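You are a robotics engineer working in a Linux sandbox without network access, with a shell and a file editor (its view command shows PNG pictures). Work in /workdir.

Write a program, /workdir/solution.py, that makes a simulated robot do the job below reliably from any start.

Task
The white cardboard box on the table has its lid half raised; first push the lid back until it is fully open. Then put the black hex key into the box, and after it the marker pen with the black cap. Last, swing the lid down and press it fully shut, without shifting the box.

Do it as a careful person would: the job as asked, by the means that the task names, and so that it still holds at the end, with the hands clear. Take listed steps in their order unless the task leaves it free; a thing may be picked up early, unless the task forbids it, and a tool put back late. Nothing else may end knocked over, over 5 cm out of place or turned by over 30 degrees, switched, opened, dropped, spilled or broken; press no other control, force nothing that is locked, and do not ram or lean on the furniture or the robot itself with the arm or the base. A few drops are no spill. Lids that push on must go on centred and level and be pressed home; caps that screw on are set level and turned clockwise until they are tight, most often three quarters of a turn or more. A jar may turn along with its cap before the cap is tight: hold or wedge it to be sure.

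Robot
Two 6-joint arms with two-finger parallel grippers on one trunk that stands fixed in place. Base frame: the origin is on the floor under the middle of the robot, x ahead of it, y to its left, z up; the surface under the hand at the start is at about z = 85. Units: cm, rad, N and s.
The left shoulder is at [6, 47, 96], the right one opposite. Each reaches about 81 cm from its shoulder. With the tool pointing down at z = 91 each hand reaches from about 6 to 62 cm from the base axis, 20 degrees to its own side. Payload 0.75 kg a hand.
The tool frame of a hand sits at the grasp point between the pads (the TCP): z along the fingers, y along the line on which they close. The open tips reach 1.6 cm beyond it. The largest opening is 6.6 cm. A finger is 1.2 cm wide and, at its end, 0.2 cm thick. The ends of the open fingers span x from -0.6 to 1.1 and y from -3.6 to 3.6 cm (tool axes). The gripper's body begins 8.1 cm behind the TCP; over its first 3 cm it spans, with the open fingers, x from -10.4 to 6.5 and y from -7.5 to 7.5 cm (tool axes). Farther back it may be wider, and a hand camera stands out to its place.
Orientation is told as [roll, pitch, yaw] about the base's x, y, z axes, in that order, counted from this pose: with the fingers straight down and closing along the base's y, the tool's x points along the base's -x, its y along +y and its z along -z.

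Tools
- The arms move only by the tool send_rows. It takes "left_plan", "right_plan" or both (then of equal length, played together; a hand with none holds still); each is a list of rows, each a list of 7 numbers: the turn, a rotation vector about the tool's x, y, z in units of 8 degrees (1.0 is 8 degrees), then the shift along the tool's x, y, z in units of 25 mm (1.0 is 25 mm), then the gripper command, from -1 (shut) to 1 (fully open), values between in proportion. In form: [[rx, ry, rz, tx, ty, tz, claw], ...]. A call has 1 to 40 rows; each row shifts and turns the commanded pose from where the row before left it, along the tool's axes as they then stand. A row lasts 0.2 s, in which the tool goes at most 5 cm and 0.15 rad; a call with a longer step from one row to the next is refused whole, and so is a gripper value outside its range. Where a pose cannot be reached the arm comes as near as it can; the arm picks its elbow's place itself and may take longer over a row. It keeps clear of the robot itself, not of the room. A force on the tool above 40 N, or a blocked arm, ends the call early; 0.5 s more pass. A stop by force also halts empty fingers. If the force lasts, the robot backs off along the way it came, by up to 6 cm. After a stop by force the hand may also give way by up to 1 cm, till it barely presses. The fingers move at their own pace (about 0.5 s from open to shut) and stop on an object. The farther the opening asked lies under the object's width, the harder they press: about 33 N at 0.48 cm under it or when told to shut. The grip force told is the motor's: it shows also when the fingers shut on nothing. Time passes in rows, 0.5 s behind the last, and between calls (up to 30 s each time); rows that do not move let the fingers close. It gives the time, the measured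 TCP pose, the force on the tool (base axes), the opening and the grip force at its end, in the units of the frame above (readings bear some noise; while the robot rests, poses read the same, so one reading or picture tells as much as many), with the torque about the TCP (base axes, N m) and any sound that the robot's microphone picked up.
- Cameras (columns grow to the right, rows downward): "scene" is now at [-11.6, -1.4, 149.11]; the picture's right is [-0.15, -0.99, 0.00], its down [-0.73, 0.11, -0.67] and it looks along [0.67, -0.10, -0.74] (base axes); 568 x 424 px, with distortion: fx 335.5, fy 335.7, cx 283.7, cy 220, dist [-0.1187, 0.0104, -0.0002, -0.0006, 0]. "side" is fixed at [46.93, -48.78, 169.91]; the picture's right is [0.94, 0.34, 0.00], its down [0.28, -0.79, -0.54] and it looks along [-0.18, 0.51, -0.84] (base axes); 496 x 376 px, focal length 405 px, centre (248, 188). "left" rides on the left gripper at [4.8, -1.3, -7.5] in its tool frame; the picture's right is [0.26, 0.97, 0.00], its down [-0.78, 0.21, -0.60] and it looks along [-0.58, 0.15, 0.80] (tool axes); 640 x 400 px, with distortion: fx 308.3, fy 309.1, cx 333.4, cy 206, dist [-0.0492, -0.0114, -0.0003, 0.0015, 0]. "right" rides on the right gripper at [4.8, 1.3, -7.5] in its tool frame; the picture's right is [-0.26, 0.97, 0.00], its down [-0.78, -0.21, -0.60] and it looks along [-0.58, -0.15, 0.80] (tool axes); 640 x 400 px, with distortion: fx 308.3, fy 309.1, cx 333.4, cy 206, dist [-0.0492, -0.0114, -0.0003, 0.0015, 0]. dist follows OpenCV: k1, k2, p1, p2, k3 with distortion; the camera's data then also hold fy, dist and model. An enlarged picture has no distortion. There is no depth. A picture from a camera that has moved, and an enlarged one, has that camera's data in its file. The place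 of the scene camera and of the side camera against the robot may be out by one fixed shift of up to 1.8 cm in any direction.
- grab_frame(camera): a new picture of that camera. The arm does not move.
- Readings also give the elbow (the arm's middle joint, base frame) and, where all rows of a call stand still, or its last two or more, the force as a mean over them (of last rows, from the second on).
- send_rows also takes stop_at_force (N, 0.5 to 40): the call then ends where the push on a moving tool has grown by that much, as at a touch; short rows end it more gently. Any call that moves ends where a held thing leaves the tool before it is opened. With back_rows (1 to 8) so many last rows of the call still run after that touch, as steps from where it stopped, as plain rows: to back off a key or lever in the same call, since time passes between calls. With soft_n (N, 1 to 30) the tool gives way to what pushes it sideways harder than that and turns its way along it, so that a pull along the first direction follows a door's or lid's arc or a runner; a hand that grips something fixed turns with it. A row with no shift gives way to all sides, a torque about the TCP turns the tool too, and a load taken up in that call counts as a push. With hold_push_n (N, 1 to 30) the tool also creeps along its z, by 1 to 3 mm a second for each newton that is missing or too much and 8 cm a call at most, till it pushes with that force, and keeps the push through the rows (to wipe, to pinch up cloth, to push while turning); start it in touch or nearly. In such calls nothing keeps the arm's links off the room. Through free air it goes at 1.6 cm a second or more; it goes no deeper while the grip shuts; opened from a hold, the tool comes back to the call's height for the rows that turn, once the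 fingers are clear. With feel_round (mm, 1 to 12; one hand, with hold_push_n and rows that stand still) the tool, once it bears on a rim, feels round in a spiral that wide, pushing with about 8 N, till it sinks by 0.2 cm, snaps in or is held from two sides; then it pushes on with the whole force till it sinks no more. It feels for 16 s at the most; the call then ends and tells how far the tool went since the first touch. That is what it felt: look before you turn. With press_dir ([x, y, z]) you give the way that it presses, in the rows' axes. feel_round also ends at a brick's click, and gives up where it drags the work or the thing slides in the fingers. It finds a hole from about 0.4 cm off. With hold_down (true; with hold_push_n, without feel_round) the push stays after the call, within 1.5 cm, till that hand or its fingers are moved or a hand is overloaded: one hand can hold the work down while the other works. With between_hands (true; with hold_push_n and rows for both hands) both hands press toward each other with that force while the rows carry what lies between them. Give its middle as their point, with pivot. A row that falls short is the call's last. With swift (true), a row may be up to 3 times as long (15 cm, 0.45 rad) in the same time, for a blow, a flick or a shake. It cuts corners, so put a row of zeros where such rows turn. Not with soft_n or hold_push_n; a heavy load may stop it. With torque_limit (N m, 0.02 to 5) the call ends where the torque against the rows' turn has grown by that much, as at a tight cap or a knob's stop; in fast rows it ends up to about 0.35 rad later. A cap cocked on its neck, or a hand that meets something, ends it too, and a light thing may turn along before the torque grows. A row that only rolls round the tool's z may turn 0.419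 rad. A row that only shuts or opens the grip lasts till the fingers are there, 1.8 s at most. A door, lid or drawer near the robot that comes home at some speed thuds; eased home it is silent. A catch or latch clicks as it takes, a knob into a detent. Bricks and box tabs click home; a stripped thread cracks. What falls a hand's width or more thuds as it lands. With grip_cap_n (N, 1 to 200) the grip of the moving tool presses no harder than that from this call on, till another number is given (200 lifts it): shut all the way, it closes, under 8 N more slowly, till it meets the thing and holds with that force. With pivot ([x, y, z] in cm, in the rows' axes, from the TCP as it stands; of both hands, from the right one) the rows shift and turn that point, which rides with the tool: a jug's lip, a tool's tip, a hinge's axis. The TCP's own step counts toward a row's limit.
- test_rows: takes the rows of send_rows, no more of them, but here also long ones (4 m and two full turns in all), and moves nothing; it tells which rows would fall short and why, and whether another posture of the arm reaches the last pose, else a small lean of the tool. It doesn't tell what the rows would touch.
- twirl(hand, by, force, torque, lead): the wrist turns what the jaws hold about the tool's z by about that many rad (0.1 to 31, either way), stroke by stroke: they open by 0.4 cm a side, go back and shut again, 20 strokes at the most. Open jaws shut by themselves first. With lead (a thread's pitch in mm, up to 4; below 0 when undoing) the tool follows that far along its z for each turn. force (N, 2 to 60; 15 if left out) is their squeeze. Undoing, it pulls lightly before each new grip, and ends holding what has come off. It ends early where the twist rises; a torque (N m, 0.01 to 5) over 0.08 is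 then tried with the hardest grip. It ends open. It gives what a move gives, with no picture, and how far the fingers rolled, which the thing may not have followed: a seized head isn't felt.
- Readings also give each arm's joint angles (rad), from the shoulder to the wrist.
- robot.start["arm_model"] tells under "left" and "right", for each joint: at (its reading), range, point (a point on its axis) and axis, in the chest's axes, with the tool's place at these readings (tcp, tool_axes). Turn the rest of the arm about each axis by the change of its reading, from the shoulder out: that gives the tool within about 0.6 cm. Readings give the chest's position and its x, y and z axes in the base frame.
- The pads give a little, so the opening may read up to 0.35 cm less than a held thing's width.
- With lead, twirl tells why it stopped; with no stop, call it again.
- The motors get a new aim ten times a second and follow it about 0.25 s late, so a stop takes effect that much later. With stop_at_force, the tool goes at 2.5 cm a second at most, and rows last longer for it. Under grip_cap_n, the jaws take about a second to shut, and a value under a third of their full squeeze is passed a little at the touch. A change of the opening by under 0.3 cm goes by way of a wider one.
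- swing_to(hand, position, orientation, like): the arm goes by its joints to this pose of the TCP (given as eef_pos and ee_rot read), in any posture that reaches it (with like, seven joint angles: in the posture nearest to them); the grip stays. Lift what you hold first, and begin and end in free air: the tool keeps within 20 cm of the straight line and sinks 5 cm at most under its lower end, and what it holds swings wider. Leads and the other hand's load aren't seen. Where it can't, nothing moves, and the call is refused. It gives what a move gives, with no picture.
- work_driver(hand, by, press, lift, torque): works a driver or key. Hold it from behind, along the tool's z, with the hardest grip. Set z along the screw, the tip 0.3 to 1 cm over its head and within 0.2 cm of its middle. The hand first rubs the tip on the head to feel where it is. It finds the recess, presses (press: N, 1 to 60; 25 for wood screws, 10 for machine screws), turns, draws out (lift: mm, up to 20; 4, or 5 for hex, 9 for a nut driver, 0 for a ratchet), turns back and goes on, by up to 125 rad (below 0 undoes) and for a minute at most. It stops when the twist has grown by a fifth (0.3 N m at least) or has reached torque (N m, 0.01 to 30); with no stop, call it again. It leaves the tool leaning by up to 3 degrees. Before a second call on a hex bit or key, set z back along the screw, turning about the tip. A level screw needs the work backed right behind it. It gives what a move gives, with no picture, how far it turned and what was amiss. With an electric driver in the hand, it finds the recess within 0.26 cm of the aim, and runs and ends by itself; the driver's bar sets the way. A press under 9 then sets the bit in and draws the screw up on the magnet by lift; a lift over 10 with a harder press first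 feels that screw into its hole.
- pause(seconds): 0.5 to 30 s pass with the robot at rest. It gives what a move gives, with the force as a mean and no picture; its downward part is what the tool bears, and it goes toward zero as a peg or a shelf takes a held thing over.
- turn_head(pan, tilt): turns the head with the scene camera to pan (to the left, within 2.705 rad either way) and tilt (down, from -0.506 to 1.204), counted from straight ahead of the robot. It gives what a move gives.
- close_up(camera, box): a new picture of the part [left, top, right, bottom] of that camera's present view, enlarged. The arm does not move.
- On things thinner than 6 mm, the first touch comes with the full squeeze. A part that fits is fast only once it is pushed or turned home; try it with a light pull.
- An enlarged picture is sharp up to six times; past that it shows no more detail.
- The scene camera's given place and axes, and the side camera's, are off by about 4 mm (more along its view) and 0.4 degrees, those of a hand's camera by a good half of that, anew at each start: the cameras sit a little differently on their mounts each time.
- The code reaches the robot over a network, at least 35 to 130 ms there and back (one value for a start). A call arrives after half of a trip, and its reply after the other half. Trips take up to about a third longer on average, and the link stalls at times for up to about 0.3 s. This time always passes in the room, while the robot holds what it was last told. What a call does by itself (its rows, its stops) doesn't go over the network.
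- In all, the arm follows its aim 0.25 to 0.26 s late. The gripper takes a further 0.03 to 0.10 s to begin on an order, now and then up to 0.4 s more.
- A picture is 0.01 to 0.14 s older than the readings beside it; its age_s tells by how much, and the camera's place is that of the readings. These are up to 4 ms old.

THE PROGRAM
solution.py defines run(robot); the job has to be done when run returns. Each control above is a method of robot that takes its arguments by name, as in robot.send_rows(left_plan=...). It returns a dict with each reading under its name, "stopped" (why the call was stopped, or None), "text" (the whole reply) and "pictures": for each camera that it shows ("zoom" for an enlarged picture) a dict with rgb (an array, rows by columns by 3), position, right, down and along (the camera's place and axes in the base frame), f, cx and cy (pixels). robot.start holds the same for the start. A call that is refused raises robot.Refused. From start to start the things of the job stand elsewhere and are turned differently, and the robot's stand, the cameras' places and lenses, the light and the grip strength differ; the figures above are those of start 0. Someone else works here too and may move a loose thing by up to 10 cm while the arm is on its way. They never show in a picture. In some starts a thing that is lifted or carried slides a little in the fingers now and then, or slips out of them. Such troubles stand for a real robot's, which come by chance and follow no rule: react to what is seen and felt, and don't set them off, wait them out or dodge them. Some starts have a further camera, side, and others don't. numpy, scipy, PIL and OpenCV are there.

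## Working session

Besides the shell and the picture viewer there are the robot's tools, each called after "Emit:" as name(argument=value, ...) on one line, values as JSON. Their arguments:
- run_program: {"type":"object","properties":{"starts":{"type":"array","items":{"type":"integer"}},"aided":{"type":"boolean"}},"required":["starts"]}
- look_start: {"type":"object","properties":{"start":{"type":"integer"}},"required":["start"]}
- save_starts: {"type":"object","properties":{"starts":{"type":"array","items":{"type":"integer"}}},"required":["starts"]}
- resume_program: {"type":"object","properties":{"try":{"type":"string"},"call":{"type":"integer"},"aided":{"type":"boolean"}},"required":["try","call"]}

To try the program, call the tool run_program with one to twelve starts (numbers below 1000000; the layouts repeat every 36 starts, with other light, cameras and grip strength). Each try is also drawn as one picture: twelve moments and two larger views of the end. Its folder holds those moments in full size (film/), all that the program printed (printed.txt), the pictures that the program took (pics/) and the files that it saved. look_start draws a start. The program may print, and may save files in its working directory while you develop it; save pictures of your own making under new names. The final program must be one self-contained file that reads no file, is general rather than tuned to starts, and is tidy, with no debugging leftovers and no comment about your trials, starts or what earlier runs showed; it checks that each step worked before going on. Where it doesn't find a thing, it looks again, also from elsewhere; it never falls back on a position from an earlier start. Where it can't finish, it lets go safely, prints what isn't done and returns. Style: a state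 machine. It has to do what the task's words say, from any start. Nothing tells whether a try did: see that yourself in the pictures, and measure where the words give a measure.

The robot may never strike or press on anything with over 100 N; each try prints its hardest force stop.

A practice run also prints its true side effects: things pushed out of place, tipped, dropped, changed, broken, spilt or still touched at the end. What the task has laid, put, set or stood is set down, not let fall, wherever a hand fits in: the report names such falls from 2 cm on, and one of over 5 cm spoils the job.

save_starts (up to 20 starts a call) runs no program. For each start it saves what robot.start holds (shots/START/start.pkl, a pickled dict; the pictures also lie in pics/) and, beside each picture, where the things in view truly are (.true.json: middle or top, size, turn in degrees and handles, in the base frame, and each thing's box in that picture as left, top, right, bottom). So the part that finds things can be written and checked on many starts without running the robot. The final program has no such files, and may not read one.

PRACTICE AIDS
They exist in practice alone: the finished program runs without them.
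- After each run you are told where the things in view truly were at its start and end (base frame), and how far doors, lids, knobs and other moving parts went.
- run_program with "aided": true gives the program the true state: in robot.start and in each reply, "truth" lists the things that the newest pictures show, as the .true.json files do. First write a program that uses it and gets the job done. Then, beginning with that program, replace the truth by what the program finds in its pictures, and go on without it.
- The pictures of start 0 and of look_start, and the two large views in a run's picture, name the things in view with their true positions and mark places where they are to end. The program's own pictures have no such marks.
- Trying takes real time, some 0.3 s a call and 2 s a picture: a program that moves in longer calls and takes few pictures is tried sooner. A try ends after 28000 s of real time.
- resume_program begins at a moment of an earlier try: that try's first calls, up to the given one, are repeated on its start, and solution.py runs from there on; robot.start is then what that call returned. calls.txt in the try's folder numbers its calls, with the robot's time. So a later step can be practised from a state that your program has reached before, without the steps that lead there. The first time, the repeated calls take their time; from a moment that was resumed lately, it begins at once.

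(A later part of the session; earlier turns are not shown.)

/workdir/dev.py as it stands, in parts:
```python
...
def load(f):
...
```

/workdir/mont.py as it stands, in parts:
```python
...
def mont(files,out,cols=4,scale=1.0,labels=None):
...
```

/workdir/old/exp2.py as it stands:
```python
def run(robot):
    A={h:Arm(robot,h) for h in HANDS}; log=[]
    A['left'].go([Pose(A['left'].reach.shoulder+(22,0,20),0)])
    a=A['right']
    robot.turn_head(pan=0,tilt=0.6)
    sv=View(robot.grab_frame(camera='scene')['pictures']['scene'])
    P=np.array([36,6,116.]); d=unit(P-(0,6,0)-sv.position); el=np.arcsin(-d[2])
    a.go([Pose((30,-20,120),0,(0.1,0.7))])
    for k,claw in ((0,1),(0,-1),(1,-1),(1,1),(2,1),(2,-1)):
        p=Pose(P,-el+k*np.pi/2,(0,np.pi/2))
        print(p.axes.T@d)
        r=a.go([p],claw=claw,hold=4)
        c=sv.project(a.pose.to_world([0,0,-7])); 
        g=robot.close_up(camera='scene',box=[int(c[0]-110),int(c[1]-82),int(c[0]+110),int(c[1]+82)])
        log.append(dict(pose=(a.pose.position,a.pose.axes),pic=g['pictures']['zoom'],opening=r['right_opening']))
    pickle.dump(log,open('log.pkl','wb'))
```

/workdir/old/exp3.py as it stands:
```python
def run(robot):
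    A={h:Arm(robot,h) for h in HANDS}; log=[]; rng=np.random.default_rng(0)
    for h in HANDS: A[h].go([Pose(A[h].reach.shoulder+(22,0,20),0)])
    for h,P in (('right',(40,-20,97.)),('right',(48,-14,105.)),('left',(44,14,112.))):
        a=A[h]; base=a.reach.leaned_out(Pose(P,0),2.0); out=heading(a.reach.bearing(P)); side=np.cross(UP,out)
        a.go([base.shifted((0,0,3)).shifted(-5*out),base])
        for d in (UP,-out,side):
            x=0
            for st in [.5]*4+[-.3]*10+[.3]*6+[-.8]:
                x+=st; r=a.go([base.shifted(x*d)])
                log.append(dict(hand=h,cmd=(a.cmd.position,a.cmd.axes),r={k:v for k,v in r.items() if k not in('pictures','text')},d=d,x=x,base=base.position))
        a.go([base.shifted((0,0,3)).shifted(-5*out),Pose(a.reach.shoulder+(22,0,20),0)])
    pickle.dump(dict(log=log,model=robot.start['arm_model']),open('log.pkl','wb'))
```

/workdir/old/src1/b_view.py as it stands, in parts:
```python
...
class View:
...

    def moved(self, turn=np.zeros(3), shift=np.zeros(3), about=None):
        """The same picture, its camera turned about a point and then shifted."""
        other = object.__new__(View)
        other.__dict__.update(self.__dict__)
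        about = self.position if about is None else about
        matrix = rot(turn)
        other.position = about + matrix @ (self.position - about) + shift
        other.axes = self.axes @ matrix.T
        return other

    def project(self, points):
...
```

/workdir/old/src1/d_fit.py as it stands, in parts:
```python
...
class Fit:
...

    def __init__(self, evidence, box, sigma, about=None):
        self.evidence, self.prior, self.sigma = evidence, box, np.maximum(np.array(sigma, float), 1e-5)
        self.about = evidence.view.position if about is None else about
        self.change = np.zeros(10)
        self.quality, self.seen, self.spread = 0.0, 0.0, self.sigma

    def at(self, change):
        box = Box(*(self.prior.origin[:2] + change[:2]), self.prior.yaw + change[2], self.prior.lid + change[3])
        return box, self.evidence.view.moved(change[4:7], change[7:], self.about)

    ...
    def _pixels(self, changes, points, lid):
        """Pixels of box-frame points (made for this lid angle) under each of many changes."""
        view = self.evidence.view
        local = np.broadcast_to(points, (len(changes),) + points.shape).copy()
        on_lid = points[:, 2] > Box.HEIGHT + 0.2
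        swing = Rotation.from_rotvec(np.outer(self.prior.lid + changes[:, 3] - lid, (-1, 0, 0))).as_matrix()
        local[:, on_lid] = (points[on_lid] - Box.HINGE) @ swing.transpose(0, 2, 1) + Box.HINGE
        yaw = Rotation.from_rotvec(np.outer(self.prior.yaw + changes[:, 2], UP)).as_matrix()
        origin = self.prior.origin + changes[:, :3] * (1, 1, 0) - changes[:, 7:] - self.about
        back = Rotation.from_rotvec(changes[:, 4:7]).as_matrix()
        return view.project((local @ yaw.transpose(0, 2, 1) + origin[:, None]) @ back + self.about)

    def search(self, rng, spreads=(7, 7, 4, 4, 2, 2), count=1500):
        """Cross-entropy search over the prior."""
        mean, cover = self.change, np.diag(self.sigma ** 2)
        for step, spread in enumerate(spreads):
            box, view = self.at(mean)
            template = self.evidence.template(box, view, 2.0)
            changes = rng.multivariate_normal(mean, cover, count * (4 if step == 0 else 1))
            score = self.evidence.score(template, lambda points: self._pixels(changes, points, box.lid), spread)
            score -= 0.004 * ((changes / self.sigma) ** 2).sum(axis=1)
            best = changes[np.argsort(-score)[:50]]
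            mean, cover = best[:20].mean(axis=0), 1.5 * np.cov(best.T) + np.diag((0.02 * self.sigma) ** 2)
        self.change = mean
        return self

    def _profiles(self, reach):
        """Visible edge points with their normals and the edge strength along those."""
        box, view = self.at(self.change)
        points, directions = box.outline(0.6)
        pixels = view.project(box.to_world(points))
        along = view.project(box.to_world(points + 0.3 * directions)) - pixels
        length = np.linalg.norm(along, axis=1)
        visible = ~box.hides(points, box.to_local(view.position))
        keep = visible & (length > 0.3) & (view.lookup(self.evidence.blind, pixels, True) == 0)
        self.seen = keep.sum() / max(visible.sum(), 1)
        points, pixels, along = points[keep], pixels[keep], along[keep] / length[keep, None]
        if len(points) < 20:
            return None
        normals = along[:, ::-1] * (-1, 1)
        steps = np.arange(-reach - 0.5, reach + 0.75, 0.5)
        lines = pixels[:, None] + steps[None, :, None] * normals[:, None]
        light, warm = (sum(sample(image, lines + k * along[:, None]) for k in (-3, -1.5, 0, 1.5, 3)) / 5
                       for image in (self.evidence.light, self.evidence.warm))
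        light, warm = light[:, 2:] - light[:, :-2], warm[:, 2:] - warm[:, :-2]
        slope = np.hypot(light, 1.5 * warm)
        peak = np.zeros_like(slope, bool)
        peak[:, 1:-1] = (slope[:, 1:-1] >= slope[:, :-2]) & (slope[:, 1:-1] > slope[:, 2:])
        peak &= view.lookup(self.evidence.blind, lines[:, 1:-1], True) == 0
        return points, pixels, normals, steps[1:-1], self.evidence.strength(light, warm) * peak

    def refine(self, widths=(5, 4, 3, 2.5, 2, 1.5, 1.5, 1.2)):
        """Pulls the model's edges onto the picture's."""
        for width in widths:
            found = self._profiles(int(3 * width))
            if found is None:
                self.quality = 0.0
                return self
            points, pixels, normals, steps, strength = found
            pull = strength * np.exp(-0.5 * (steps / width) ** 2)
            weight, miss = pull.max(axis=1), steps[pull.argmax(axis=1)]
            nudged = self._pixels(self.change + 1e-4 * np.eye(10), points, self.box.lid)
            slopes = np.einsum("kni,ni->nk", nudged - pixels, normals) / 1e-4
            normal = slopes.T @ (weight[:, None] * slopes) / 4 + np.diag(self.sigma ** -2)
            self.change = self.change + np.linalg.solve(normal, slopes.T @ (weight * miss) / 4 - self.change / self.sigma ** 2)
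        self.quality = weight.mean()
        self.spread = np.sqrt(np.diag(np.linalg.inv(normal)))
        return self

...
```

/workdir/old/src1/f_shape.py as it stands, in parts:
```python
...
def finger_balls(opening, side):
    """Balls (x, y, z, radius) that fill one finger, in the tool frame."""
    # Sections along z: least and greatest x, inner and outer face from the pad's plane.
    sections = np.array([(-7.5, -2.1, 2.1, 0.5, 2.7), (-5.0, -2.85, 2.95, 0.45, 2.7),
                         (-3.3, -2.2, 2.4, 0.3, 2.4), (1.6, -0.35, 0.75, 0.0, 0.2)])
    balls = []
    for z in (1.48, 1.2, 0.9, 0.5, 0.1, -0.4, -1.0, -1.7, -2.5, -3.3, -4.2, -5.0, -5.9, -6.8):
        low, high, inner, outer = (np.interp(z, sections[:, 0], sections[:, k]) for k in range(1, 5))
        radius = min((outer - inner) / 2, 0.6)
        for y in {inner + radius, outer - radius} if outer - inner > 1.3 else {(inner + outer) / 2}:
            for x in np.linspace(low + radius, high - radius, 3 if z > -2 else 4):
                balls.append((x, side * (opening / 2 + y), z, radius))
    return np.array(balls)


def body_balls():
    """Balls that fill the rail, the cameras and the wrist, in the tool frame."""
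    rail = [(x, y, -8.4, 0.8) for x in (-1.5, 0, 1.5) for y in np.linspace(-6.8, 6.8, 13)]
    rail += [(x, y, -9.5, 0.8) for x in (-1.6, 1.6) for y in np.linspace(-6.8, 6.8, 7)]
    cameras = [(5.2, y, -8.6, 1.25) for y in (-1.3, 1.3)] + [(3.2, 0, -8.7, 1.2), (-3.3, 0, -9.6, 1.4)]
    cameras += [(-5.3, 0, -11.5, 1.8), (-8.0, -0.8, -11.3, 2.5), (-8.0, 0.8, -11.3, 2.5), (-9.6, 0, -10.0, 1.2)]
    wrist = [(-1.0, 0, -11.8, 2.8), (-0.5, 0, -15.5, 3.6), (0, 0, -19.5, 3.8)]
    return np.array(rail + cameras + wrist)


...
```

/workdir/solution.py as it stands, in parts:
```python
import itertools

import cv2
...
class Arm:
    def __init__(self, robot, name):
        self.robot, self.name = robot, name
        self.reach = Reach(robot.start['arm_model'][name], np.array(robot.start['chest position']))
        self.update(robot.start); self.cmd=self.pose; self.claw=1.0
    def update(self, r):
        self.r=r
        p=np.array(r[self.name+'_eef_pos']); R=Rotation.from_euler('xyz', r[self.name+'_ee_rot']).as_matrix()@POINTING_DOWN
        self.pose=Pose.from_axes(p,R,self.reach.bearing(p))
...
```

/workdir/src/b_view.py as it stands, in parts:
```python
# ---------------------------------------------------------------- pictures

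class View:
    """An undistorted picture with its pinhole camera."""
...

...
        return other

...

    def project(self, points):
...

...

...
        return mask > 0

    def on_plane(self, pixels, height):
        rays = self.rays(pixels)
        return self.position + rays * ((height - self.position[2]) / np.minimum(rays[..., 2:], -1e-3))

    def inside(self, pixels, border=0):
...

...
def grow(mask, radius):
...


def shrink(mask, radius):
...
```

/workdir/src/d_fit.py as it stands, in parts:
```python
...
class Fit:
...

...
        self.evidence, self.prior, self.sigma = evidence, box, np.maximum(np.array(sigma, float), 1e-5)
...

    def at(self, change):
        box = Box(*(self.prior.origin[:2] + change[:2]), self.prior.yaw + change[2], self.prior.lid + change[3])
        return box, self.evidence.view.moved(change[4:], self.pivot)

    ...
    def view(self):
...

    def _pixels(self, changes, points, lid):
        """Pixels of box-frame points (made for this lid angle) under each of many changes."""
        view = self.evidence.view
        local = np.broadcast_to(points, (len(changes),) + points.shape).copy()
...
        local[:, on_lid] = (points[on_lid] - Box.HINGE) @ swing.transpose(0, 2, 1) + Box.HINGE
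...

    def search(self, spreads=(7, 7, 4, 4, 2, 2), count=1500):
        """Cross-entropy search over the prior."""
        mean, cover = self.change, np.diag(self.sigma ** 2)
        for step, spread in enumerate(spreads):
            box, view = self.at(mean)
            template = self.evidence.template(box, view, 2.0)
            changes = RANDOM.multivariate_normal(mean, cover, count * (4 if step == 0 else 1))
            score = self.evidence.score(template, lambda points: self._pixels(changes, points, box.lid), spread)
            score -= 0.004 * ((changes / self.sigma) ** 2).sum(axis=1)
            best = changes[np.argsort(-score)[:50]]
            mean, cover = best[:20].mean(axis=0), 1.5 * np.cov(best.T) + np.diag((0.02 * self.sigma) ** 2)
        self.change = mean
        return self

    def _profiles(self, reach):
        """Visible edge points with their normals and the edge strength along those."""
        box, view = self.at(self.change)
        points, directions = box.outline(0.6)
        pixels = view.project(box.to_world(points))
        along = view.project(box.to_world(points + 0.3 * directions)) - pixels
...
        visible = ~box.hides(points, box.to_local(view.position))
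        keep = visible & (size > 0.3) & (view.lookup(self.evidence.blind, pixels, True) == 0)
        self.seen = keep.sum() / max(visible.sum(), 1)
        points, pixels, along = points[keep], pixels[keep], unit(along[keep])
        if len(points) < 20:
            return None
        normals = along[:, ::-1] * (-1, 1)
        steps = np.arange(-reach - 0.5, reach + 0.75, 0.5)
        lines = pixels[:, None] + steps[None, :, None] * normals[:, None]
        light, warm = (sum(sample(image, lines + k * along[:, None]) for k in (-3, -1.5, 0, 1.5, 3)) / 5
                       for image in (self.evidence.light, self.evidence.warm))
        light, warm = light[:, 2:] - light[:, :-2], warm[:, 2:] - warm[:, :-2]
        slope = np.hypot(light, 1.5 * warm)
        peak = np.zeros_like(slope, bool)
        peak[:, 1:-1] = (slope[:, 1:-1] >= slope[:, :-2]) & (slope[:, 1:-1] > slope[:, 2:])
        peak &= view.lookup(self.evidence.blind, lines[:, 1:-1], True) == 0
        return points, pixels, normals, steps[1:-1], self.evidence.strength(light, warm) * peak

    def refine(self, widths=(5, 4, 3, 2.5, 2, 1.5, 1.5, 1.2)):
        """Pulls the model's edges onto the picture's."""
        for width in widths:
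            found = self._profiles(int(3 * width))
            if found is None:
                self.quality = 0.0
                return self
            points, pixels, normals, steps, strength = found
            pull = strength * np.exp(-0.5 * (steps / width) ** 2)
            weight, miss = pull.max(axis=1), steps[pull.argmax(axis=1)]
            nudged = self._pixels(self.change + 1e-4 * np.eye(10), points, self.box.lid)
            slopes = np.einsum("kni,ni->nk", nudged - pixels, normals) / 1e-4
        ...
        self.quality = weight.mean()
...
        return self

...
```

View /workdir/v/a.png

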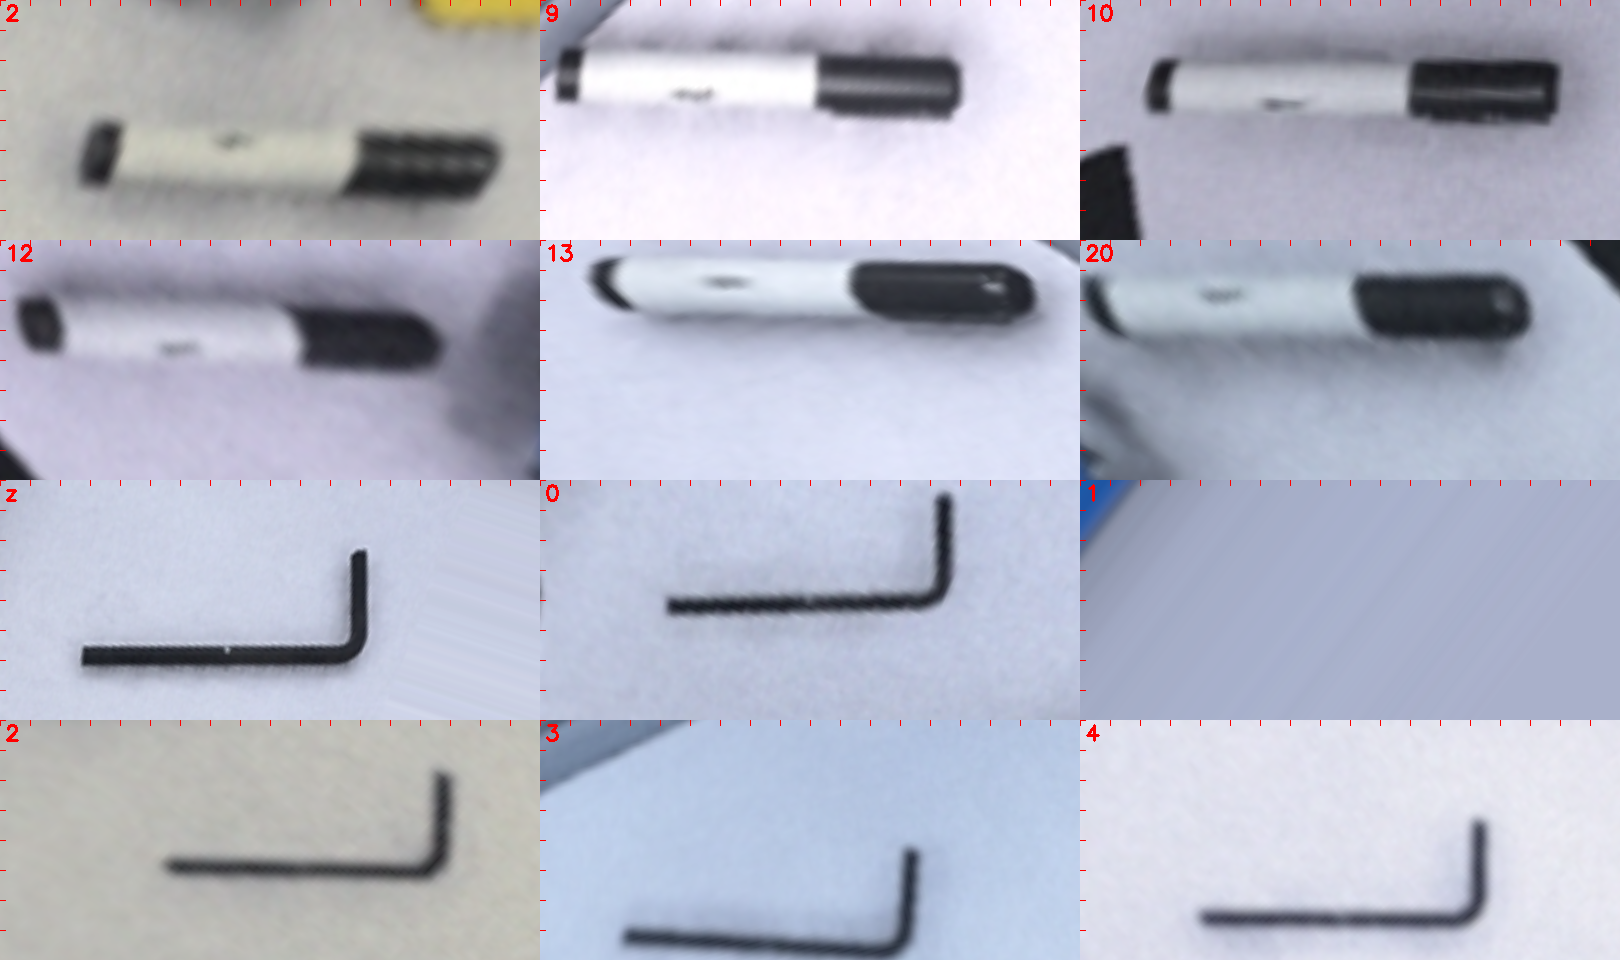

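```bash
cd /workdir && cat exp3.py && mkdir -p old && cp -r src old/src1 && mv exp*.py t[1-8].py old/ && 
cat > src/a_head.py <<'E'
"""Opens the box, puts the hex key and then the marker pen into it, and presses the lid shut.

A state machine (Job, at the end) alternates between looking at the table and one short action, so every step is
checked by the look that follows it. Everything is placed in the scene camera's frame; each arm learns how far its
readings are off that frame by looking at the box with its own camera. Units are cm, rad and N.
"""
import itertools
from collections import Counter, namedtuple
from enum import Enum

import cv2
import numpy as np
from scipy import ndimage
from scipy.spatial.transform import Rotation

TABLE = 85.0
AHEAD, LEFT, UP = np.eye(3)
IMPOSSIBLE = 10.0
RANDOM = np.random.default_rng(0)


class Trouble(Exception):
    """A step did not go as planned."""


# ---------------------------------------------------------------- geometry

def length(vectors):
    return np.linalg.norm(vectors, axis=-1)


def unit(vectors):
    return vectors / np.maximum(length(vectors), 1e-12)[..., None]


def dot(first, second):
    return (first * second).sum(axis=-1)


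def stack(*parts):
    return np.stack(np.broadcast_arrays(*parts), axis=-1)


def wrap(angle):
    return (angle + np.pi) % (2 * np.pi) - np.pi


def heading(angle):
    return stack(np.cos(angle), np.sin(angle), 0.0)


def rot(vectors):
    vectors = np.asarray(vectors, float)
    return Rotation.from_rotvec(vectors.reshape(-1, 3)).as_matrix().reshape(vectors.shape + (3,))


def about(axis, angles):
    return rot(np.multiply.outer(angles, axis))


def apply(axes, vectors):
    return (axes @ np.asarray(vectors)[..., None])[..., 0]


class Frame:
    """A place with its axes, or a whole array of them."""

    def __init__(self, position, axes):
        self.position, self.axes = np.asarray(position, float), axes

    def __matmul__(self, other):
        return Frame(self.position + apply(self.axes, other.position), self.axes @ other.axes)

    def inverse(self):
        back = self.axes.swapaxes(-1, -2)
        return Frame(-apply(back, self.position), back)

    def shifted(self, shift):
        return Frame(self.position + shift, self.axes)

    def to_world(self, points):
        return points @ self.axes.swapaxes(-1, -2) + self.position[..., None, :]

    def to_local(self, points):
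        return (points - self.position[..., None, :]) @ self.axes


def strain(value, least, ample):
    """A cost that fades as a margin grows from the least to an ample one, and is IMPOSSIBLE short of the least."""
    share = (value - least) / (ample - least)
    return np.where(share >= 0, np.exp(-3 * np.maximum(share, 0)), IMPOSSIBLE - 3 * share)


def optimise(cost, bounds, count, seed=None, rounds=14):
    """The cheapest numbers within bounds, and their cost: random draws, then ever finer changes to the best."""
    def rate(pool):
        return np.concatenate([cost(part) for part in np.array_split(pool, 1 + len(pool) // 250)])

    low, high = np.array(bounds, float).T
    pool = RANDOM.uniform(low, high, (count, len(low)))
    if seed is not None:
        pool[0] = np.clip(seed, low, high)
    costs = rate(pool)
    for step in range(rounds):
        best = np.argsort(costs)[:max(3, 2 * (rounds - step))]
        shape = (count // 8, len(low))
        change = RANDOM.normal(size=shape) * (RANDOM.random(shape) < 0.6) * RANDOM.uniform(0.2, 1.5, (shape[0], 1))
        change *= (high - low) * 0.15 * 0.07 ** (step / rounds)
        children = np.clip(pool[RANDOM.choice(best, shape[0])] + change, low, high)
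        pool, costs = np.vstack([pool[best], children]), np.r_[costs[best], rate(children)]
    return pool[costs.argmin()], costs.min()
E
python - <<'E'
import re
p='/workdir/src/b_view.py'; s=open(p).read()
s=s.replace('''    def moved(self, turn=np.zeros(3), shift=np.zeros(3), about=None):
        """The same picture, its camera turned about a point and then shifted."""
        other = object.__new__(View)
        other.__dict__.update(self.__dict__)
        about = self.position if about is None else about
        matrix = rot(turn)
        other.position = about + matrix @ (self.position - about) + shift
        other.axes = self.axes @ matrix.T
        return other
''','''    def carried(self, frame):
        """The same picture, its camera's place and axes taken as lying in this frame."""
        other = copy.copy(self)
        other.position, other.axes = frame.position + frame.axes @ self.position, self.axes @ frame.axes.T
        return other

    def moved(self, change, pivot):
        """The same picture, its camera turned about a pivot (three numbers) and then shifted (three more)."""
        axes = rot(change[:3])
        return self.carried(Frame(pivot - axes @ pivot + change[3:], axes))
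''')
s=s.replace('''    def on_plane(self, pixels, height):''','''    def cover(self, centres, radii):
        """The pixels that these balls cover."""
        mask = np.zeros((self.height, self.width), np.uint8)
        depths = (centres - self.position) @ self.axes[2]
        for pixel, radius, depth in zip(self.project(centres), radii, depths):
            if depth > radius:
                cv2.circle(mask, tuple(np.rint(pixel).astype(int)), int(self.f * radius / depth + 1), 1, -1)
        return mask > 0

    def on_plane(self, pixels, height):''')
open(p,'w').write(s)
p='/workdir/src/a_head.py'; s=open(p).read()
s=s.replace('import itertools\n','import copy\nimport itertools\n'); open(p,'w').write(s)
E
cat > src/c_box.py <<'E'
# ---------------------------------------------------------------- the box

class Box:
    """The box in its own frame: origin under its middle, x along it, y toward the hinge."""

    HALF_LENGTH, HALF_WIDTH, HEIGHT, FLOOR = 9.75, 5.6, 8.6, 0.15
    LID, FLAP, FLAP_INSET, FLAP_SETBACK = 11.1, 1.5, 0.6, 0.15
    HINGE = np.array([0.0, HALF_WIDTH, HEIGHT + 0.05])
    HALF_RAISED, OPEN = np.radians(75), np.radians(150)

    def __init__(self, x, y, yaw, lid):
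        self.origin = np.array([x, y, TABLE])
        self.yaw, self.lid = yaw, lid
        self.axes = about(UP, yaw)

    def with_lid(self, lid):
        return Box(*self.origin[:2], self.yaw, lid)

    def to_world(self, points):
        return np.asarray(points) @ self.axes.T + self.origin

    def to_local(self, points):
        return (np.asarray(points) - self.origin) @ self.axes

    def apart(self, other):
        """The most that a corner lies off the other box's."""
        return length(self.origin - other.origin) + 11 * abs(wrap(self.yaw - other.yaw))

    @staticmethod
    def lid_axes(lid):
        """Directions from the hinge to the free edge, and out of the lid's inner face."""
        c, s = np.cos(lid), np.sin(lid)
        return stack(0.0, -c, s), stack(0.0, -s, -c)

    def panels(self):
        """Corner and two sides of each panel: four walls, floor, lid and flap."""
        a, b, h = self.HALF_LENGTH, self.HALF_WIDTH, self.HEIGHT
        out, inner = self.lid_axes(self.lid)
        along, across, up = 2 * a * AHEAD, 2 * b * LEFT, h * UP
        corner = np.array([-a, -b, 0])
        flap = self.HINGE + (self.LID - self.FLAP_SETBACK) * out + (self.FLAP_INSET - a, 0, 0)
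        return np.array([
            (corner, along, up), (corner + across, along, up), (corner, across, up), (corner + along, across, up),
            (corner, along, across), (self.HINGE - along / 2, along, self.LID * out),
            (flap, along * (1 - self.FLAP_INSET / a), self.FLAP * inner)])

    def outline(self, spacing):
        """Points on the panels' edges in the box frame, and the edges' directions there."""
        lines = []
        for index, (corner, first, second) in enumerate(self.panels()):
            sides = [(corner, first), (corner + second, first), (corner, second), (corner + first, second)]
            lines += (sides if index < 2 else sides[:2] if index < 4 else [] if index == 4 else sides[1:])
        points, directions = [], []
        for start, side in lines:
            count = max(1, int(round(length(side) / spacing)))
            points.append(start + np.outer((np.arange(count) + 0.5) / count, side))
            directions.append(np.tile(unit(side), (count, 1)))
        return np.vstack(points), np.vstack(directions)

    def hides(self, points, eye):
        """Which points a panel hides from the eye (both in the box frame)."""
        rays = eye - points
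        distance, hidden = length(rays), False
        for corner, first, second in self.panels():
            normal = unit(np.cross(first, second))
            gap, rate = (corner - points) @ normal, rays @ normal
            share = gap / np.where(np.abs(rate) < 1e-9, 1e-9, rate)
            hit = points + share[..., None] * rays - corner
            u, v = hit @ first / (first @ first), hit @ second / (second @ second)
            within = (u > 0) & (u < 1) & (v > 0) & (v < 1)
            hidden = hidden | (within & (share * distance > 0.25) & (np.abs(gap) > 0.1) & (share < 1))
        return hidden

    def silhouette(self, view):
        mask = np.zeros((view.height, view.width), np.uint8)
        for corner, first, second in self.panels():
            quad = self.to_world([corner, corner + first, corner + first + second, corner + second])
            cv2.fillConvexPoly(mask, np.rint(np.clip(view.project(quad), -9e3, 9e3)).astype(np.int32), 1)
        return mask > 0

    def from_lid(self, points, lid):
        """Box-frame points as: along the hinge, out from it, and off the lid's inner face."""
        y, z = points[..., 1] - self.HINGE[1], points[..., 2] - self.HINGE[2]
        c, s = np.cos(lid), np.sin(lid)
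        return points[..., 0], z * s - y * c, -y * s - z * c

    def lid_gaps(self, points, lid):
        """How far box-frame points are from the lid and its flap."""
        along, out, off = self.from_lid(points, lid)
        sheet = (out - np.clip(out, 0, self.LID)) ** 2 + off ** 2
        flap = (out - self.LID + self.FLAP_SETBACK) ** 2 + (off - np.clip(off, 0, self.FLAP)) ** 2
        return np.sqrt(np.maximum(np.abs(along) - self.HALF_LENGTH, 0) ** 2 + np.minimum(sheet, flap))

    def outside(self, points):
        """How far box-frame points lie outside the walls, seen from above; negative is inside."""
        x, y = np.abs(points[..., 0]) - self.HALF_LENGTH, np.abs(points[..., 1]) - self.HALF_WIDTH
        return np.sqrt(np.maximum(x, 0) ** 2 + np.maximum(y, 0) ** 2) + np.minimum(np.maximum(x, y), 0)

    def wall_gaps(self, points):
        return np.sqrt(self.outside(points) ** 2 + np.maximum(points[..., 2] - self.HEIGHT, 0) ** 2)
E
python - <<'E'
p='/workdir/src/d_fit.py'; s=open(p).read()
s=s.replace('''    def __init__(self, evidence, box, sigma, about=None):
        self.evidence, self.prior, self.sigma = evidence, box, np.maximum(np.array(sigma, float), 1e-5)
        self.about = evidence.view.position if about is None else about
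        self.change = np.zeros(10)
        self.quality, self.seen, self.spread = 0.0, 0.0, self.sigma
''','''    def __init__(self, evidence, box, sigma, pivot=None):
        self.evidence, self.prior, self.sigma = evidence, box, np.maximum(np.array(sigma, float), 1e-5)
        self.pivot = evidence.view.position if pivot is None else pivot
        self.change, self.covariance = np.zeros(10), np.diag(self.sigma ** 2)
        self.quality, self.seen = 0.0, 0.0
''')
s=s.replace("self.evidence.view.moved(change[4:7], change[7:], self.about)","self.evidence.view.moved(change[4:], self.pivot)")
s=s.replace("on_lid = points[:, 2] > Box.HEIGHT + 0.2","on_lid = self.prior.lid_gaps(points, lid) < self.prior.wall_gaps(points)")
s=s.replace("swing = Rotation.from_rotvec(np.outer(self.prior.lid + changes[:, 3] - lid, (-1, 0, 0))).as_matrix()","swing = about(-AHEAD, self.prior.lid + changes[:, 3] - lid)")
s=s.replace('''        yaw = Rotation.from_rotvec(np.outer(self.prior.yaw + changes[:, 2], UP)).as_matrix()
        origin = self.prior.origin + changes[:, :3] * (1, 1, 0) - changes[:, 7:] - self.about
        back = Rotation.from_rotvec(changes[:, 4:7]).as_matrix()
        return view.project((local @ yaw.transpose(0, 2, 1) + origin[:, None]) @ back + self.about)
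''','''        origin = self.prior.origin + changes[:, :3] * (1, 1, 0) - changes[:, 7:] - self.pivot
        world = Frame(origin, about(UP, self.prior.yaw + changes[:, 2])).to_world(local)
        return view.project(world @ rot(changes[:, 4:7]) + self.pivot)
''')
s=s.replace("def search(self, rng, spreads","def search(self, spreads").replace("rng.multivariate_normal","RANDOM.multivariate_normal")
s=s.replace("self.spread = np.sqrt(np.diag(np.linalg.inv(normal)))","self.covariance = np.linalg.inv(normal)")
s=s.replace("length = np.linalg.norm(along, axis=1)","size = length(along)").replace("(length > 0.3)","(size > 0.3)").replace("along[keep] / length[keep, None]","unit(along[keep])")
open(p,'w').write(s)
E
rm src/e_kin.py src/f_shape.py
cat > src/g_arm.py <<'E'
# ---------------------------------------------------------------- the arms
#
# A tool pose is six numbers: the TCP, a yaw about the vertical, and then a lean of the fingers toward x and y.

POINTING_DOWN = np.diag([-1.0, 1.0, -1.0])
TIP = np.array([0.2, 0.0, 1.6])
WIDE = 6.6


def tool_frame(poses):
    leaning = rot(stack(poses[..., 5], -poses[..., 4], 0.0))
    return Frame(poses[..., :3], leaning @ about(UP, poses[..., 3]) @ POINTING_DOWN)


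def shifted(poses, shift):
    return poses + np.concatenate([shift, np.zeros_like(shift)], axis=-1)


def between(first, last, count):
    """Evenly spaced poses after the first, up to the last."""
    return first[..., None, :] + (np.arange(1, count + 1) / count)[:, None] * (last - first)[..., None, :]


def finger_balls(opening, side):
    """Balls (x, y, z, radius) that fill one finger, in the tool frame."""
    # Sections along z: least and greatest x, inner and outer face from the pad's plane.
    sections = np.array([(-7.5, -2.1, 2.1, 0.5, 2.7), (-5.0, -2.85, 2.95, 0.45, 2.7),
                         (-3.3, -2.2, 2.4, 0.3, 2.4), (1.6, -0.35, 0.75, 0.0, 0.2)])
    balls = []
    for z in (1.48, 1.1, 0.6, 0.0, -0.7, -1.5, -2.4, -3.3, -4.2, -5.1, -6.5):
        low, high, inner, outer = (np.interp(z, sections[:, 0], sections[:, k]) for k in range(1, 5))
        radius = min((outer - inner) / 2, 0.7)
        for y in (inner + radius, outer - radius) if outer - inner > 1.6 else ((inner + outer) / 2,):
            for x in np.linspace(low + radius, high - radius, 2 if z > -1 else 3):
                balls.append((x, side * (opening / 2 + y), z, radius))
    return np.array(balls)


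def body_balls():
    """Balls that fill the rail, the cameras and the wrist, in the tool frame."""
    rail = [(x, y, -8.5, 1.0) for x in (-1.3, 1.3) for y in np.linspace(-6.6, 6.6, 10)]
    cameras = [(5.2, y, -8.6, 1.25) for y in (-1.3, 1.3)] + [(3.2, 0, -8.7, 1.2), (-3.3, 0, -9.6, 1.4)]
    cameras += [(-5.3, 0, -11.5, 1.8), (-8.0, -0.8, -11.3, 2.5), (-8.0, 0.8, -11.3, 2.5), (-9.6, 0, -10.0, 1.2)]
    wrist = [(0, y, -9.8, 1.6) for y in (-5.6, 5.6)] + [(-1.0, 0, -11.8, 2.8), (-0.5, 0, -15.5, 3.6), (0, 0, -19.5, 3.8)]
    return np.array(rail + cameras + wrist)


def hand_balls(opening):
    return np.vstack([finger_balls(opening, -1), finger_balls(opening, 1), body_balls()])


class Reach:
    """The geometry of an arm with its elbow up."""

    def __init__(self, model, chest):
        points = np.array(model["point"]) + chest
        self.shoulder = points[1]
        self.upper, self.fore = length(points[3] - points[1]), length(points[5] - points[3])
        self.hand = length(np.array(model["tcp"]) + chest - points[5])
        self.range = np.array(model["range"])

    def bearing(self, positions):
        return np.arctan2(positions[..., 1] - self.shoulder[1], positions[..., 0] - self.shoulder[0])

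    def poses(self, frame):
        """Frames as tool poses, with the yaw that the wrist would take."""
        fingers = frame.axes[..., 2]
        lean = unit(fingers[..., :2]) * np.arccos(np.clip(-fingers[..., 2:], -1, 1))
        upright = rot(stack(-lean[..., 1], lean[..., 0], 0.0)) @ frame.axes @ POINTING_DOWN
        bearing = self.bearing(frame.position - self.hand * fingers)
        yaw = bearing + wrap(np.arctan2(upright[..., 1, 0], upright[..., 0, 0]) - bearing)
        return np.concatenate([frame.position, yaw[..., None], lean], axis=-1)

    def raised(self, poses, rise, back, lean=0.0):
        """Poses lifted, drawn toward the shoulder and leaned away from it."""
        x, y, _ = np.moveaxis(heading(self.bearing(poses)), -1, 0)
        return poses + stack(-back * x, -back * y, rise, 0.0, lean * x, lean * y)

    def joints(self, frame):
        """The wrist's place, the forearm's direction and the shoulder's level axis."""
        wrist = frame.position - self.hand * frame.axes[..., 2]
        span, bearing = wrist - self.shoulder, self.bearing(wrist)
        distance = length(span)
        cosine = (self.fore ** 2 + distance ** 2 - self.upper ** 2) / (2 * self.fore * distance)
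        slope = np.arctan2(length(span[..., :2]), span[..., 2]) + np.arccos(np.clip(cosine, -1, 1))
        fore = np.sin(slope)[..., None] * heading(bearing) + np.cos(slope)[..., None] * UP
        return wrist, fore, heading(bearing + np.pi / 2)

    def slack(self, frame):
        """Room left before the nearest limit, in cm of reach or like amounts of turn; negative is beyond it."""
        wrist, fore, side = self.joints(frame)
        span, fingers = wrist - self.shoulder, frame.axes[..., 2]
        bend, bend_axis = np.arccos(np.clip(dot(fore, fingers), -1, 1)), np.cross(fore, fingers)
        fore_roll = np.arctan2(dot(np.cross(side, bend_axis), fore), dot(side, bend_axis))
        tool_roll = np.arctan2(dot(bend_axis, frame.axes[..., 0]), dot(bend_axis, frame.axes[..., 1]))
        turns = [self.range[5, 1] - 0.03 - bend, bend - 0.3, 1.3 - np.abs(fore_roll),
                 self.range[6, 1] - 0.1 - np.abs(tool_roll)]
        stretch = np.minimum(self.upper + self.fore - 1.0 - length(span), length(span[..., :2]) - 12.0)
        return np.minimum(stretch, 20 * np.min(turns, axis=0))

    def forearm(self, frame):
        """Centres and radii of balls along the forearm."""
        wrist, fore, _ = self.joints(frame)
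        steps = np.linspace(4.0, self.fore, 7)
        return wrist[..., None, :] - steps[:, None] * fore[..., None, :], np.full(len(steps), 3.0)

    def levers(self, frame):
        """How the tool turns and shifts with each joint, and with a shift of the whole arm (6 by 9)."""
        wrist, fore, side = self.joints(frame)
        fingers = frame.axes[:, 2]
        axes = np.array([UP, side, side, fore, unit(np.cross(fore, fingers)), fingers])
        pivots = np.array([self.shoulder, self.shoulder, wrist - self.fore * fore, wrist, wrist, wrist])
        return np.block([[axes.T, np.zeros((3, 3))], [np.cross(axes, frame.position - pivots).T, np.eye(3)]])


class Arm:
    """Moves one arm along tool poses, steering by its readings and by what it has learnt about their error."""

    ROW_TURN, ROW_SHIFT = np.radians(8), 2.5
    DOUBT = np.diag(np.array([0.02, 0.02, 0.025, 0.035, 0.035, 0.035, 1.2, 1.2, 0.5]) ** 2)
    SCATTER = np.diag(np.array([0.006, 0.006, 0.006, 0.12, 0.12, 0.12]) ** 2)

    def __init__(self, robot, name):
        self.robot, self.name = robot, name
        self.reach = Reach(robot.start["arm_model"][name], np.array(robot.start["chest position"]))
        self.mount = self.reach.shoulder
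        self.offsets, self.doubt, self.looks = np.zeros(9), self.DOUBT, 0
        self.claw, self.load = 1.0, np.zeros((0, 4))
        self.read(robot.start)
        self.eye = View(robot.start["pictures"][name]).carried(self.reading.inverse())

    def read(self, reply):
        axes = Rotation.from_euler("xyz", reply[self.name + "_ee_rot"]).as_matrix() @ POINTING_DOWN
        self.reading, self.opening = Frame(reply[self.name + "_eef_pos"], axes), reply[self.name + "_opening"]
        self.reply = reply

    @property
    def error(self):
        return self.reach.levers(self.reading.shifted(self.offsets[6:])) @ self.offsets

    @property
    def frame(self):
        error = self.error
        return Frame(self.reading.position + error[3:], rot(error[:3]) @ self.reading.axes)

    @property
    def pose(self):
        return self.reach.poses(self.frame)

    @property
    def parking(self):
        return np.r_[self.mount + (22, 0, 20), 0, 0, 0]

    def balls(self):
        return np.vstack([hand_balls(self.opening), self.load])

    def uncertainty(self):
        """Standard deviations of the tool's turn and shift."""
        levers = self.reach.levers(self.frame)
        return np.sqrt(np.diag(levers @ (self.doubt + 0.06 * self.DOUBT) @ levers.T + self.SCATTER))

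    def learn(self, change, covariance):
        """Takes in a turn and shift of the tool that a picture showed, as offsets of the joints and the mount."""
        levers = self.reach.levers(self.frame)
        doubt = self.doubt + 0.02 * self.DOUBT
        gain = doubt @ levers.T @ np.linalg.inv(levers @ doubt @ levers.T + covariance + self.SCATTER)
        self.offsets, self.doubt = self.offsets + gain @ change, doubt - gain @ levers @ doubt
        self.reach.shoulder = self.mount + self.offsets[6:]
        self.looks += 1

    def picture(self):
        reply = self.robot.grab_frame(camera=self.name)
        self.read(reply)
        return View(reply["pictures"][self.name]).moved(self.error, self.reading.position)

    def finger_mask(self, opening):
        """The pixels of the hand's camera that its own fingers hide."""
        balls = np.vstack([finger_balls(opening, -1), finger_balls(opening, 1)])
        return shrink(grow(self.eye.cover(balls[:, :3], balls[:, 3]), 20), 12) | ~shrink(self.eye.valid, 3)

    def send(self, rows, **options):
        rows = [[*map(float, row), self.claw] for row in rows]
        self.read(self.robot.send_rows(**{self.name + "_plan": rows}, **options))
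        if self.reply["stopped"]:
            raise Trouble(f"the {self.name} arm stopped: {self.reply['stopped']}")

    def rows_through(self, poses):
        """Rows that lead from where the tool is through these poses."""
        error, frames = self.error, tool_frame(np.vstack([self.pose, poses]))
        axes = rot(-error[:3]) @ frames.axes
        back = axes[:-1].swapaxes(-1, -2)
        turns = Rotation.from_matrix(back @ axes[1:]).as_rotvec()
        return np.c_[turns / self.ROW_TURN, apply(back, np.diff(frames.position, axis=0)) / self.ROW_SHIFT]

    @staticmethod
    def steps(first, last, pace):
        change = last - first
        turn = (abs(change[3]) + length(change[4:])) / min(0.13, 0.05 + 0.04 * pace)
        return between(first, last, max(1, int(np.ceil(max(length(change[:3]) / pace, turn)))))

    def follow(self, waypoints, pace=0.6, rows=3):
        """Goes through the waypoints at this many cm a row, making up for its lag every so many rows."""
        corners = np.vstack([self.pose, waypoints])
        path = np.vstack([self.steps(first, last, pace) for first, last in zip(corners, corners[1:])])
        for piece in np.array_split(path, int(np.ceil(len(path) / rows))):
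            self.send(self.rows_through(np.vstack([self.steps(self.pose, piece[0], 1.2 * pace), piece[1:]])))
            if length(self.pose[:3] - piece[-1, :3]) > 4.0:
                raise Trouble(f"the {self.name} arm fell short of its path")

    def settle(self, pose, tolerance=0.2):
        """Nudges the tool onto a pose; gives how far off it stays."""
        for _ in range(4):
            miss = pose - self.pose
            if length(miss[:3]) < tolerance and length(miss[3:]) < 0.1 * tolerance + 0.01:
                break
            self.send(self.rows_through(self.steps(self.pose, pose, 0.8)))
        return length(pose[:3] - self.pose[:3])

    def grip(self, opening):
        self.claw = float(np.clip(2 * opening / WIDE - 1, -1, 1))
        if abs(opening - self.opening) > 0.15:
            self.send(np.zeros((4, 6)))

    def press_down(self, force, seconds):
        """Creeps straight down until the tool bears with this force."""
        direction = [float(part) for part in -UP @ self.reading.axes]
        self.send(np.zeros((int(5 * seconds), 6)), hold_push_n=force, press_dir=direction)
E
```

```text
def run(robot):
    A={h:Arm(robot,h) for h in HANDS}; log=[]; rng=np.random.default_rng(0)
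    for h in HANDS: A[h].go([Pose(A[h].reach.shoulder+(22,0,20),0)])
    for h,P in (('right',(40,-20,97.)),('right',(48,-14,105.)),('left',(44,14,112.))):
        a=A[h]; base=a.reach.leaned_out(Pose(P,0),2.0); out=heading(a.reach.bearing(P)); side=np.cross(UP,out)
        a.go([base.shifted((0,0,3)).shifted(-5*out),base])
        for d in (UP,-out,side):
            x=0
            for st in [.5]*4+[-.3]*10+[.3]*6+[-.8]:
                x+=st; r=a.go([base.shifted(x*d)])
                log.append(dict(hand=h,cmd=(a.cmd.position,a.cmd.axes),r={k:v for k,v in r.items() if k not in('pictures','text')},d=d,x=x,base=base.position))
        a.go([base.shifted((0,0,3)).shifted(-5*out),Pose(a.reach.shoulder+(22,0,20),0)])
    pickle.dump(dict(log=log,model=robot.start['arm_model']),open('log.pkl','wb'))
```

```bash
cd /workdir && cat old/exp2.py && ls runs/004_start8/pics runs/004_start19/pics runs/004_start35/pics runs/007_start14/pics runs/005_start0/pics | grep -v json | tr '\n' ' '; python - <<'E'
import pickle,numpy as np
for s in range(36):
    d=pickle.load(open(f'/workdir/shots/{s}/start.pkl','rb'))
    print(s,np.round(d['left_eef_pos']),np.round(d['right_eef_pos']),np.round(d['left_ee_rot'],1),d['head pan, tilt'],d['chest position']) if d['left_eef_pos'][1]>25 or s<3 else None
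E
python -c "
from mont import *
mont([f'shots/{s}/pics/000_left.png' for s in (8,11,12,15,17,19,33,34)],'v/a.png',4,.7,[8,11,12,15,17,19,33,34])"
```

```text
def run(robot):
    A={h:Arm(robot,h) for h in HANDS}; log=[]
    A['left'].go([Pose(A['left'].reach.shoulder+(22,0,20),0)])
    a=A['right']
    robot.turn_head(pan=0,tilt=0.6)
    sv=View(robot.grab_frame(camera='scene')['pictures']['scene'])
    P=np.array([36,6,116.]); d=unit(P-(0,6,0)-sv.position); el=np.arcsin(-d[2])
    a.go([Pose((30,-20,120),0,(0.1,0.7))])
    for k,claw in ((0,1),(0,-1),(1,-1),(1,1),(2,1),(2,-1)):
        p=Pose(P,-el+k*np.pi/2,(0,np.pi/2))
        print(p.axes.T@d)
        r=a.go([p],claw=claw,hold=4)
        c=sv.project(a.pose.to_world([0,0,-7])); 
        g=robot.close_up(camera='scene',box=[int(c[0]-110),int(c[1]-82),int(c[0]+110),int(c[1]+82)])
        log.append(dict(pose=(a.pose.position,a.pose.axes),pic=g['pictures']['zoom'],opening=r['right_opening']))
    pickle.dump(log,open('log.pkl','wb'))
runs/004_start19/pics: 000_left.png 000_right.png 000_scene.png 000_side.png 002_scene.png 004_scene.png  runs/004_start35/pics: 000_left.png 000_right.png 000_scene.png 000_side.png 002_scene.png 004_scene.png  runs/004_start8/pics: 000_left.png 000_right.png 000_scene.png 000_side.png 002_scene.png 004_scene.png  runs/005_start0/pics: 000_left.png 000_right.png 000_scene.png 000_side.png 005_left.png 007_left.png 010_left.png 012_left.png 014_left.png 017_left.png 019_left.png 021_left.png 024_left.png 026_left.png 028_left.png 031_left.png 033_left.png 035_left.png 039_right.png 042_right.png 044_right.png 047_right.png 049_right.png 052_right.png 055_right.png 057_right.png 059_right.png 061_right.png 064_right.png 066_right.png 068_right.png 071_right.png  runs/007_start14/pics: 000_left.png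 000_right.png 000_scene.png 000_side.png 003_scene.png 007_zoom.png 009_zoom.png 012_zoom.png 014_zoom.png 017_zoom.png 019_zoom.png 0 [ 27.  11. 115.] [ 26. -13. 115.] [0. 0. 0.] [-0.152, 0.831] [0.0, -0.0, 96.0]
1 [ 30.  19. 115.] [ 30. -47. 116.] [0. 0. 0.] [0.188, 0.798] [-0.01, -0.0, 96.0]
2 [ 31.  17. 115.] [ 28.  -9. 115.] [0. 0. 0.] [0.002, 0.855] [-0.01, 0.0, 95.98]
8 [ 26.  77. 115.] [ 27. -11. 115.] [-0.  0.  0.] [-0.215, 0.787] [-0.01, 0.0, 95.98]
11 [ 26.  64. 114.] [ 27. -10. 115.] [-0.  0.  0.] [-0.291, 0.73] [0.0, 0.0, 95.99]
12 [ 25.  66. 114.] [ 27. -11. 115.] [-0.  0.  0.] [-0.216, 0.908] [0.01, 0.0, 96.02]
13 [ 30.  47. 116.] [ 31. -17. 115.] [0. 0. 0.] [-0.429, 0.768] [0.02, 0.0, 95.99]
15 [ 27.  76. 114.] [ 27. -11. 115.] [-0.  0.  0.] [-0.276, 0.757] [0.01, -0.01, 95.99]
17 [ 26.  65. 114.] [ 26. -13. 115.] [-0.  0.  0.] [-0.07, 0.648] [0.0, 0.01, 95.99]
19 [ 26.  64. 115.] [ 31. -17. 115.] [ 0. -0.  0.] [0.075, 0.752] [-0.0, -0.0, 96.0]
24 [ 28.  31. 118.] [ 30. -47. 116.] [0. 0. 0.] [0.134, 0.864] [-0.0, -0.0, 96.01]
26 [ 31.  29. 119.] [ 30. -47. 116.] [0. 0. 0.] [0.019, 0.688] [-0.01, 0.0, 96.0]
31 [ 30.  47. 116.] [ 31. -17. 115.] [0. 0. 0.] [-0.197, 0.579] [0.01, -0.01, 96.0]
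33 [ 25.  66. 114.] [ 28.  -7. 115.] [-0.  0.  0.] [-0.052, 0.855] [0.01, -0.01, 96.01]
34 [ 25.  66. 114.] [ 28.  -8. 115.] [-0.  0.  0.] [0.148, 0.888] [0.0, 0.0, 96.01]
35 [ 27.  32. 119.] [ 30. -47. 116.] [0. 0. 0.] [0.211, 1.014] [0.01, -0.0, 96.03]
```

View /workdir/v/a.png

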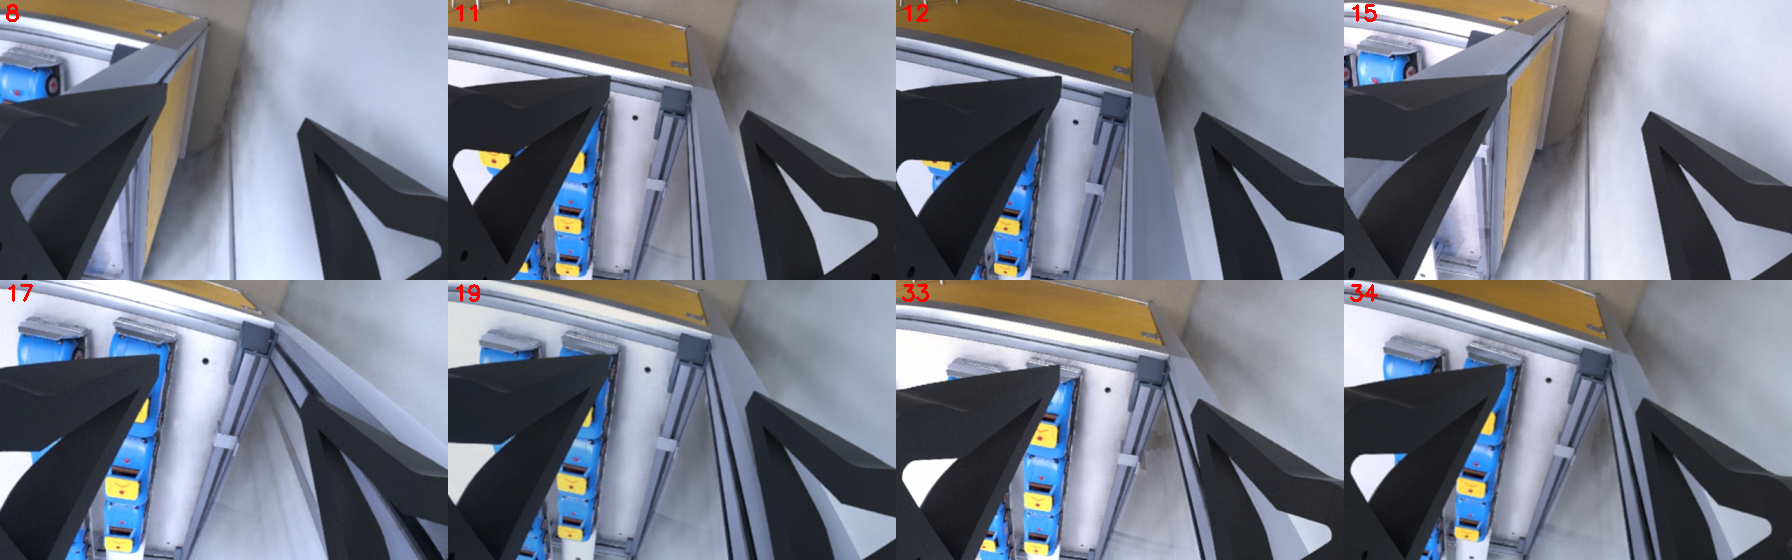

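```bash
cd /workdir && cat old/exp1.py; tail -22 runs/004_start8/solution.py; cat runs/004_start8/printed.txt | head; cat runs/004_start8/calls.txt | cut -c1-200; python -c "
from mont import *
mont([f'runs/004_start{s}/pics/004_scene.png' for s in (8,19,35)]+['runs/007_start14/pics/003_scene.png'],'v/a.png',2,1.3)"
```

```text
def run(robot):
    A={h:Arm(robot,h) for h in HANDS}; box=tbox(robot.start['truth']); log=[]
    rng=np.random.default_rng(1)
    for h in HANDS:
        a=A[h]; a.go([Pose(a.reach.shoulder+(22,0,20),0)])
    for h in HANDS:
        a=A[h]; n=0
        while n<14:
            p=Pose(box.origin+(rng.uniform(-16,4),rng.uniform(-10,10),rng.uniform(25,31)),0,rng.normal(0,.12,2))
            p=Pose(p.position,a.reach.bearing(p.position)+rng.uniform(-1.8,1.8),p.lean)
            p=a.reach.leaned_out(p)
            if p is None or np.linalg.norm(p.lean)>0.7: continue
            cam=p.to_world([4.8,0,-7.5]); look=p.axes@[-.45,0,.89]
            if unit(box.origin+(0,0,7)-cam)@look<0.95: continue
            n+=1
            r=a.go([p]); g=robot.grab_frame(camera=h)
            print(h,p.position,p.lean,round(p.yaw,2),*a.err(),r[h+'_contact_force'])
            log.append(dict(hand=h,cmd=(a.cmd.position,a.cmd.axes),r={k:v for k,v in r.items() if k!='pictures'},pic=g['pictures'][h],truth=g['truth']))
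        a.go([Pose(a.reach.shoulder+(22,0,20),0)])
    pickle.dump(dict(log=log,truth=robot.start['truth'],model=robot.start['arm_model']),open('log.pkl','wb'))
def run(robot):
    robot.turn_head(pan=0.75,tilt=0.55)
    robot.grab_frame(camera='scene')
    robot.turn_head(pan=-0.75,tilt=0.55)
    robot.grab_frame(camera='scene')
1 1.7 s turn_head
2 1.8 s grab_frame
3 3.9 s turn_head
4 4.0 s grab_frame
```

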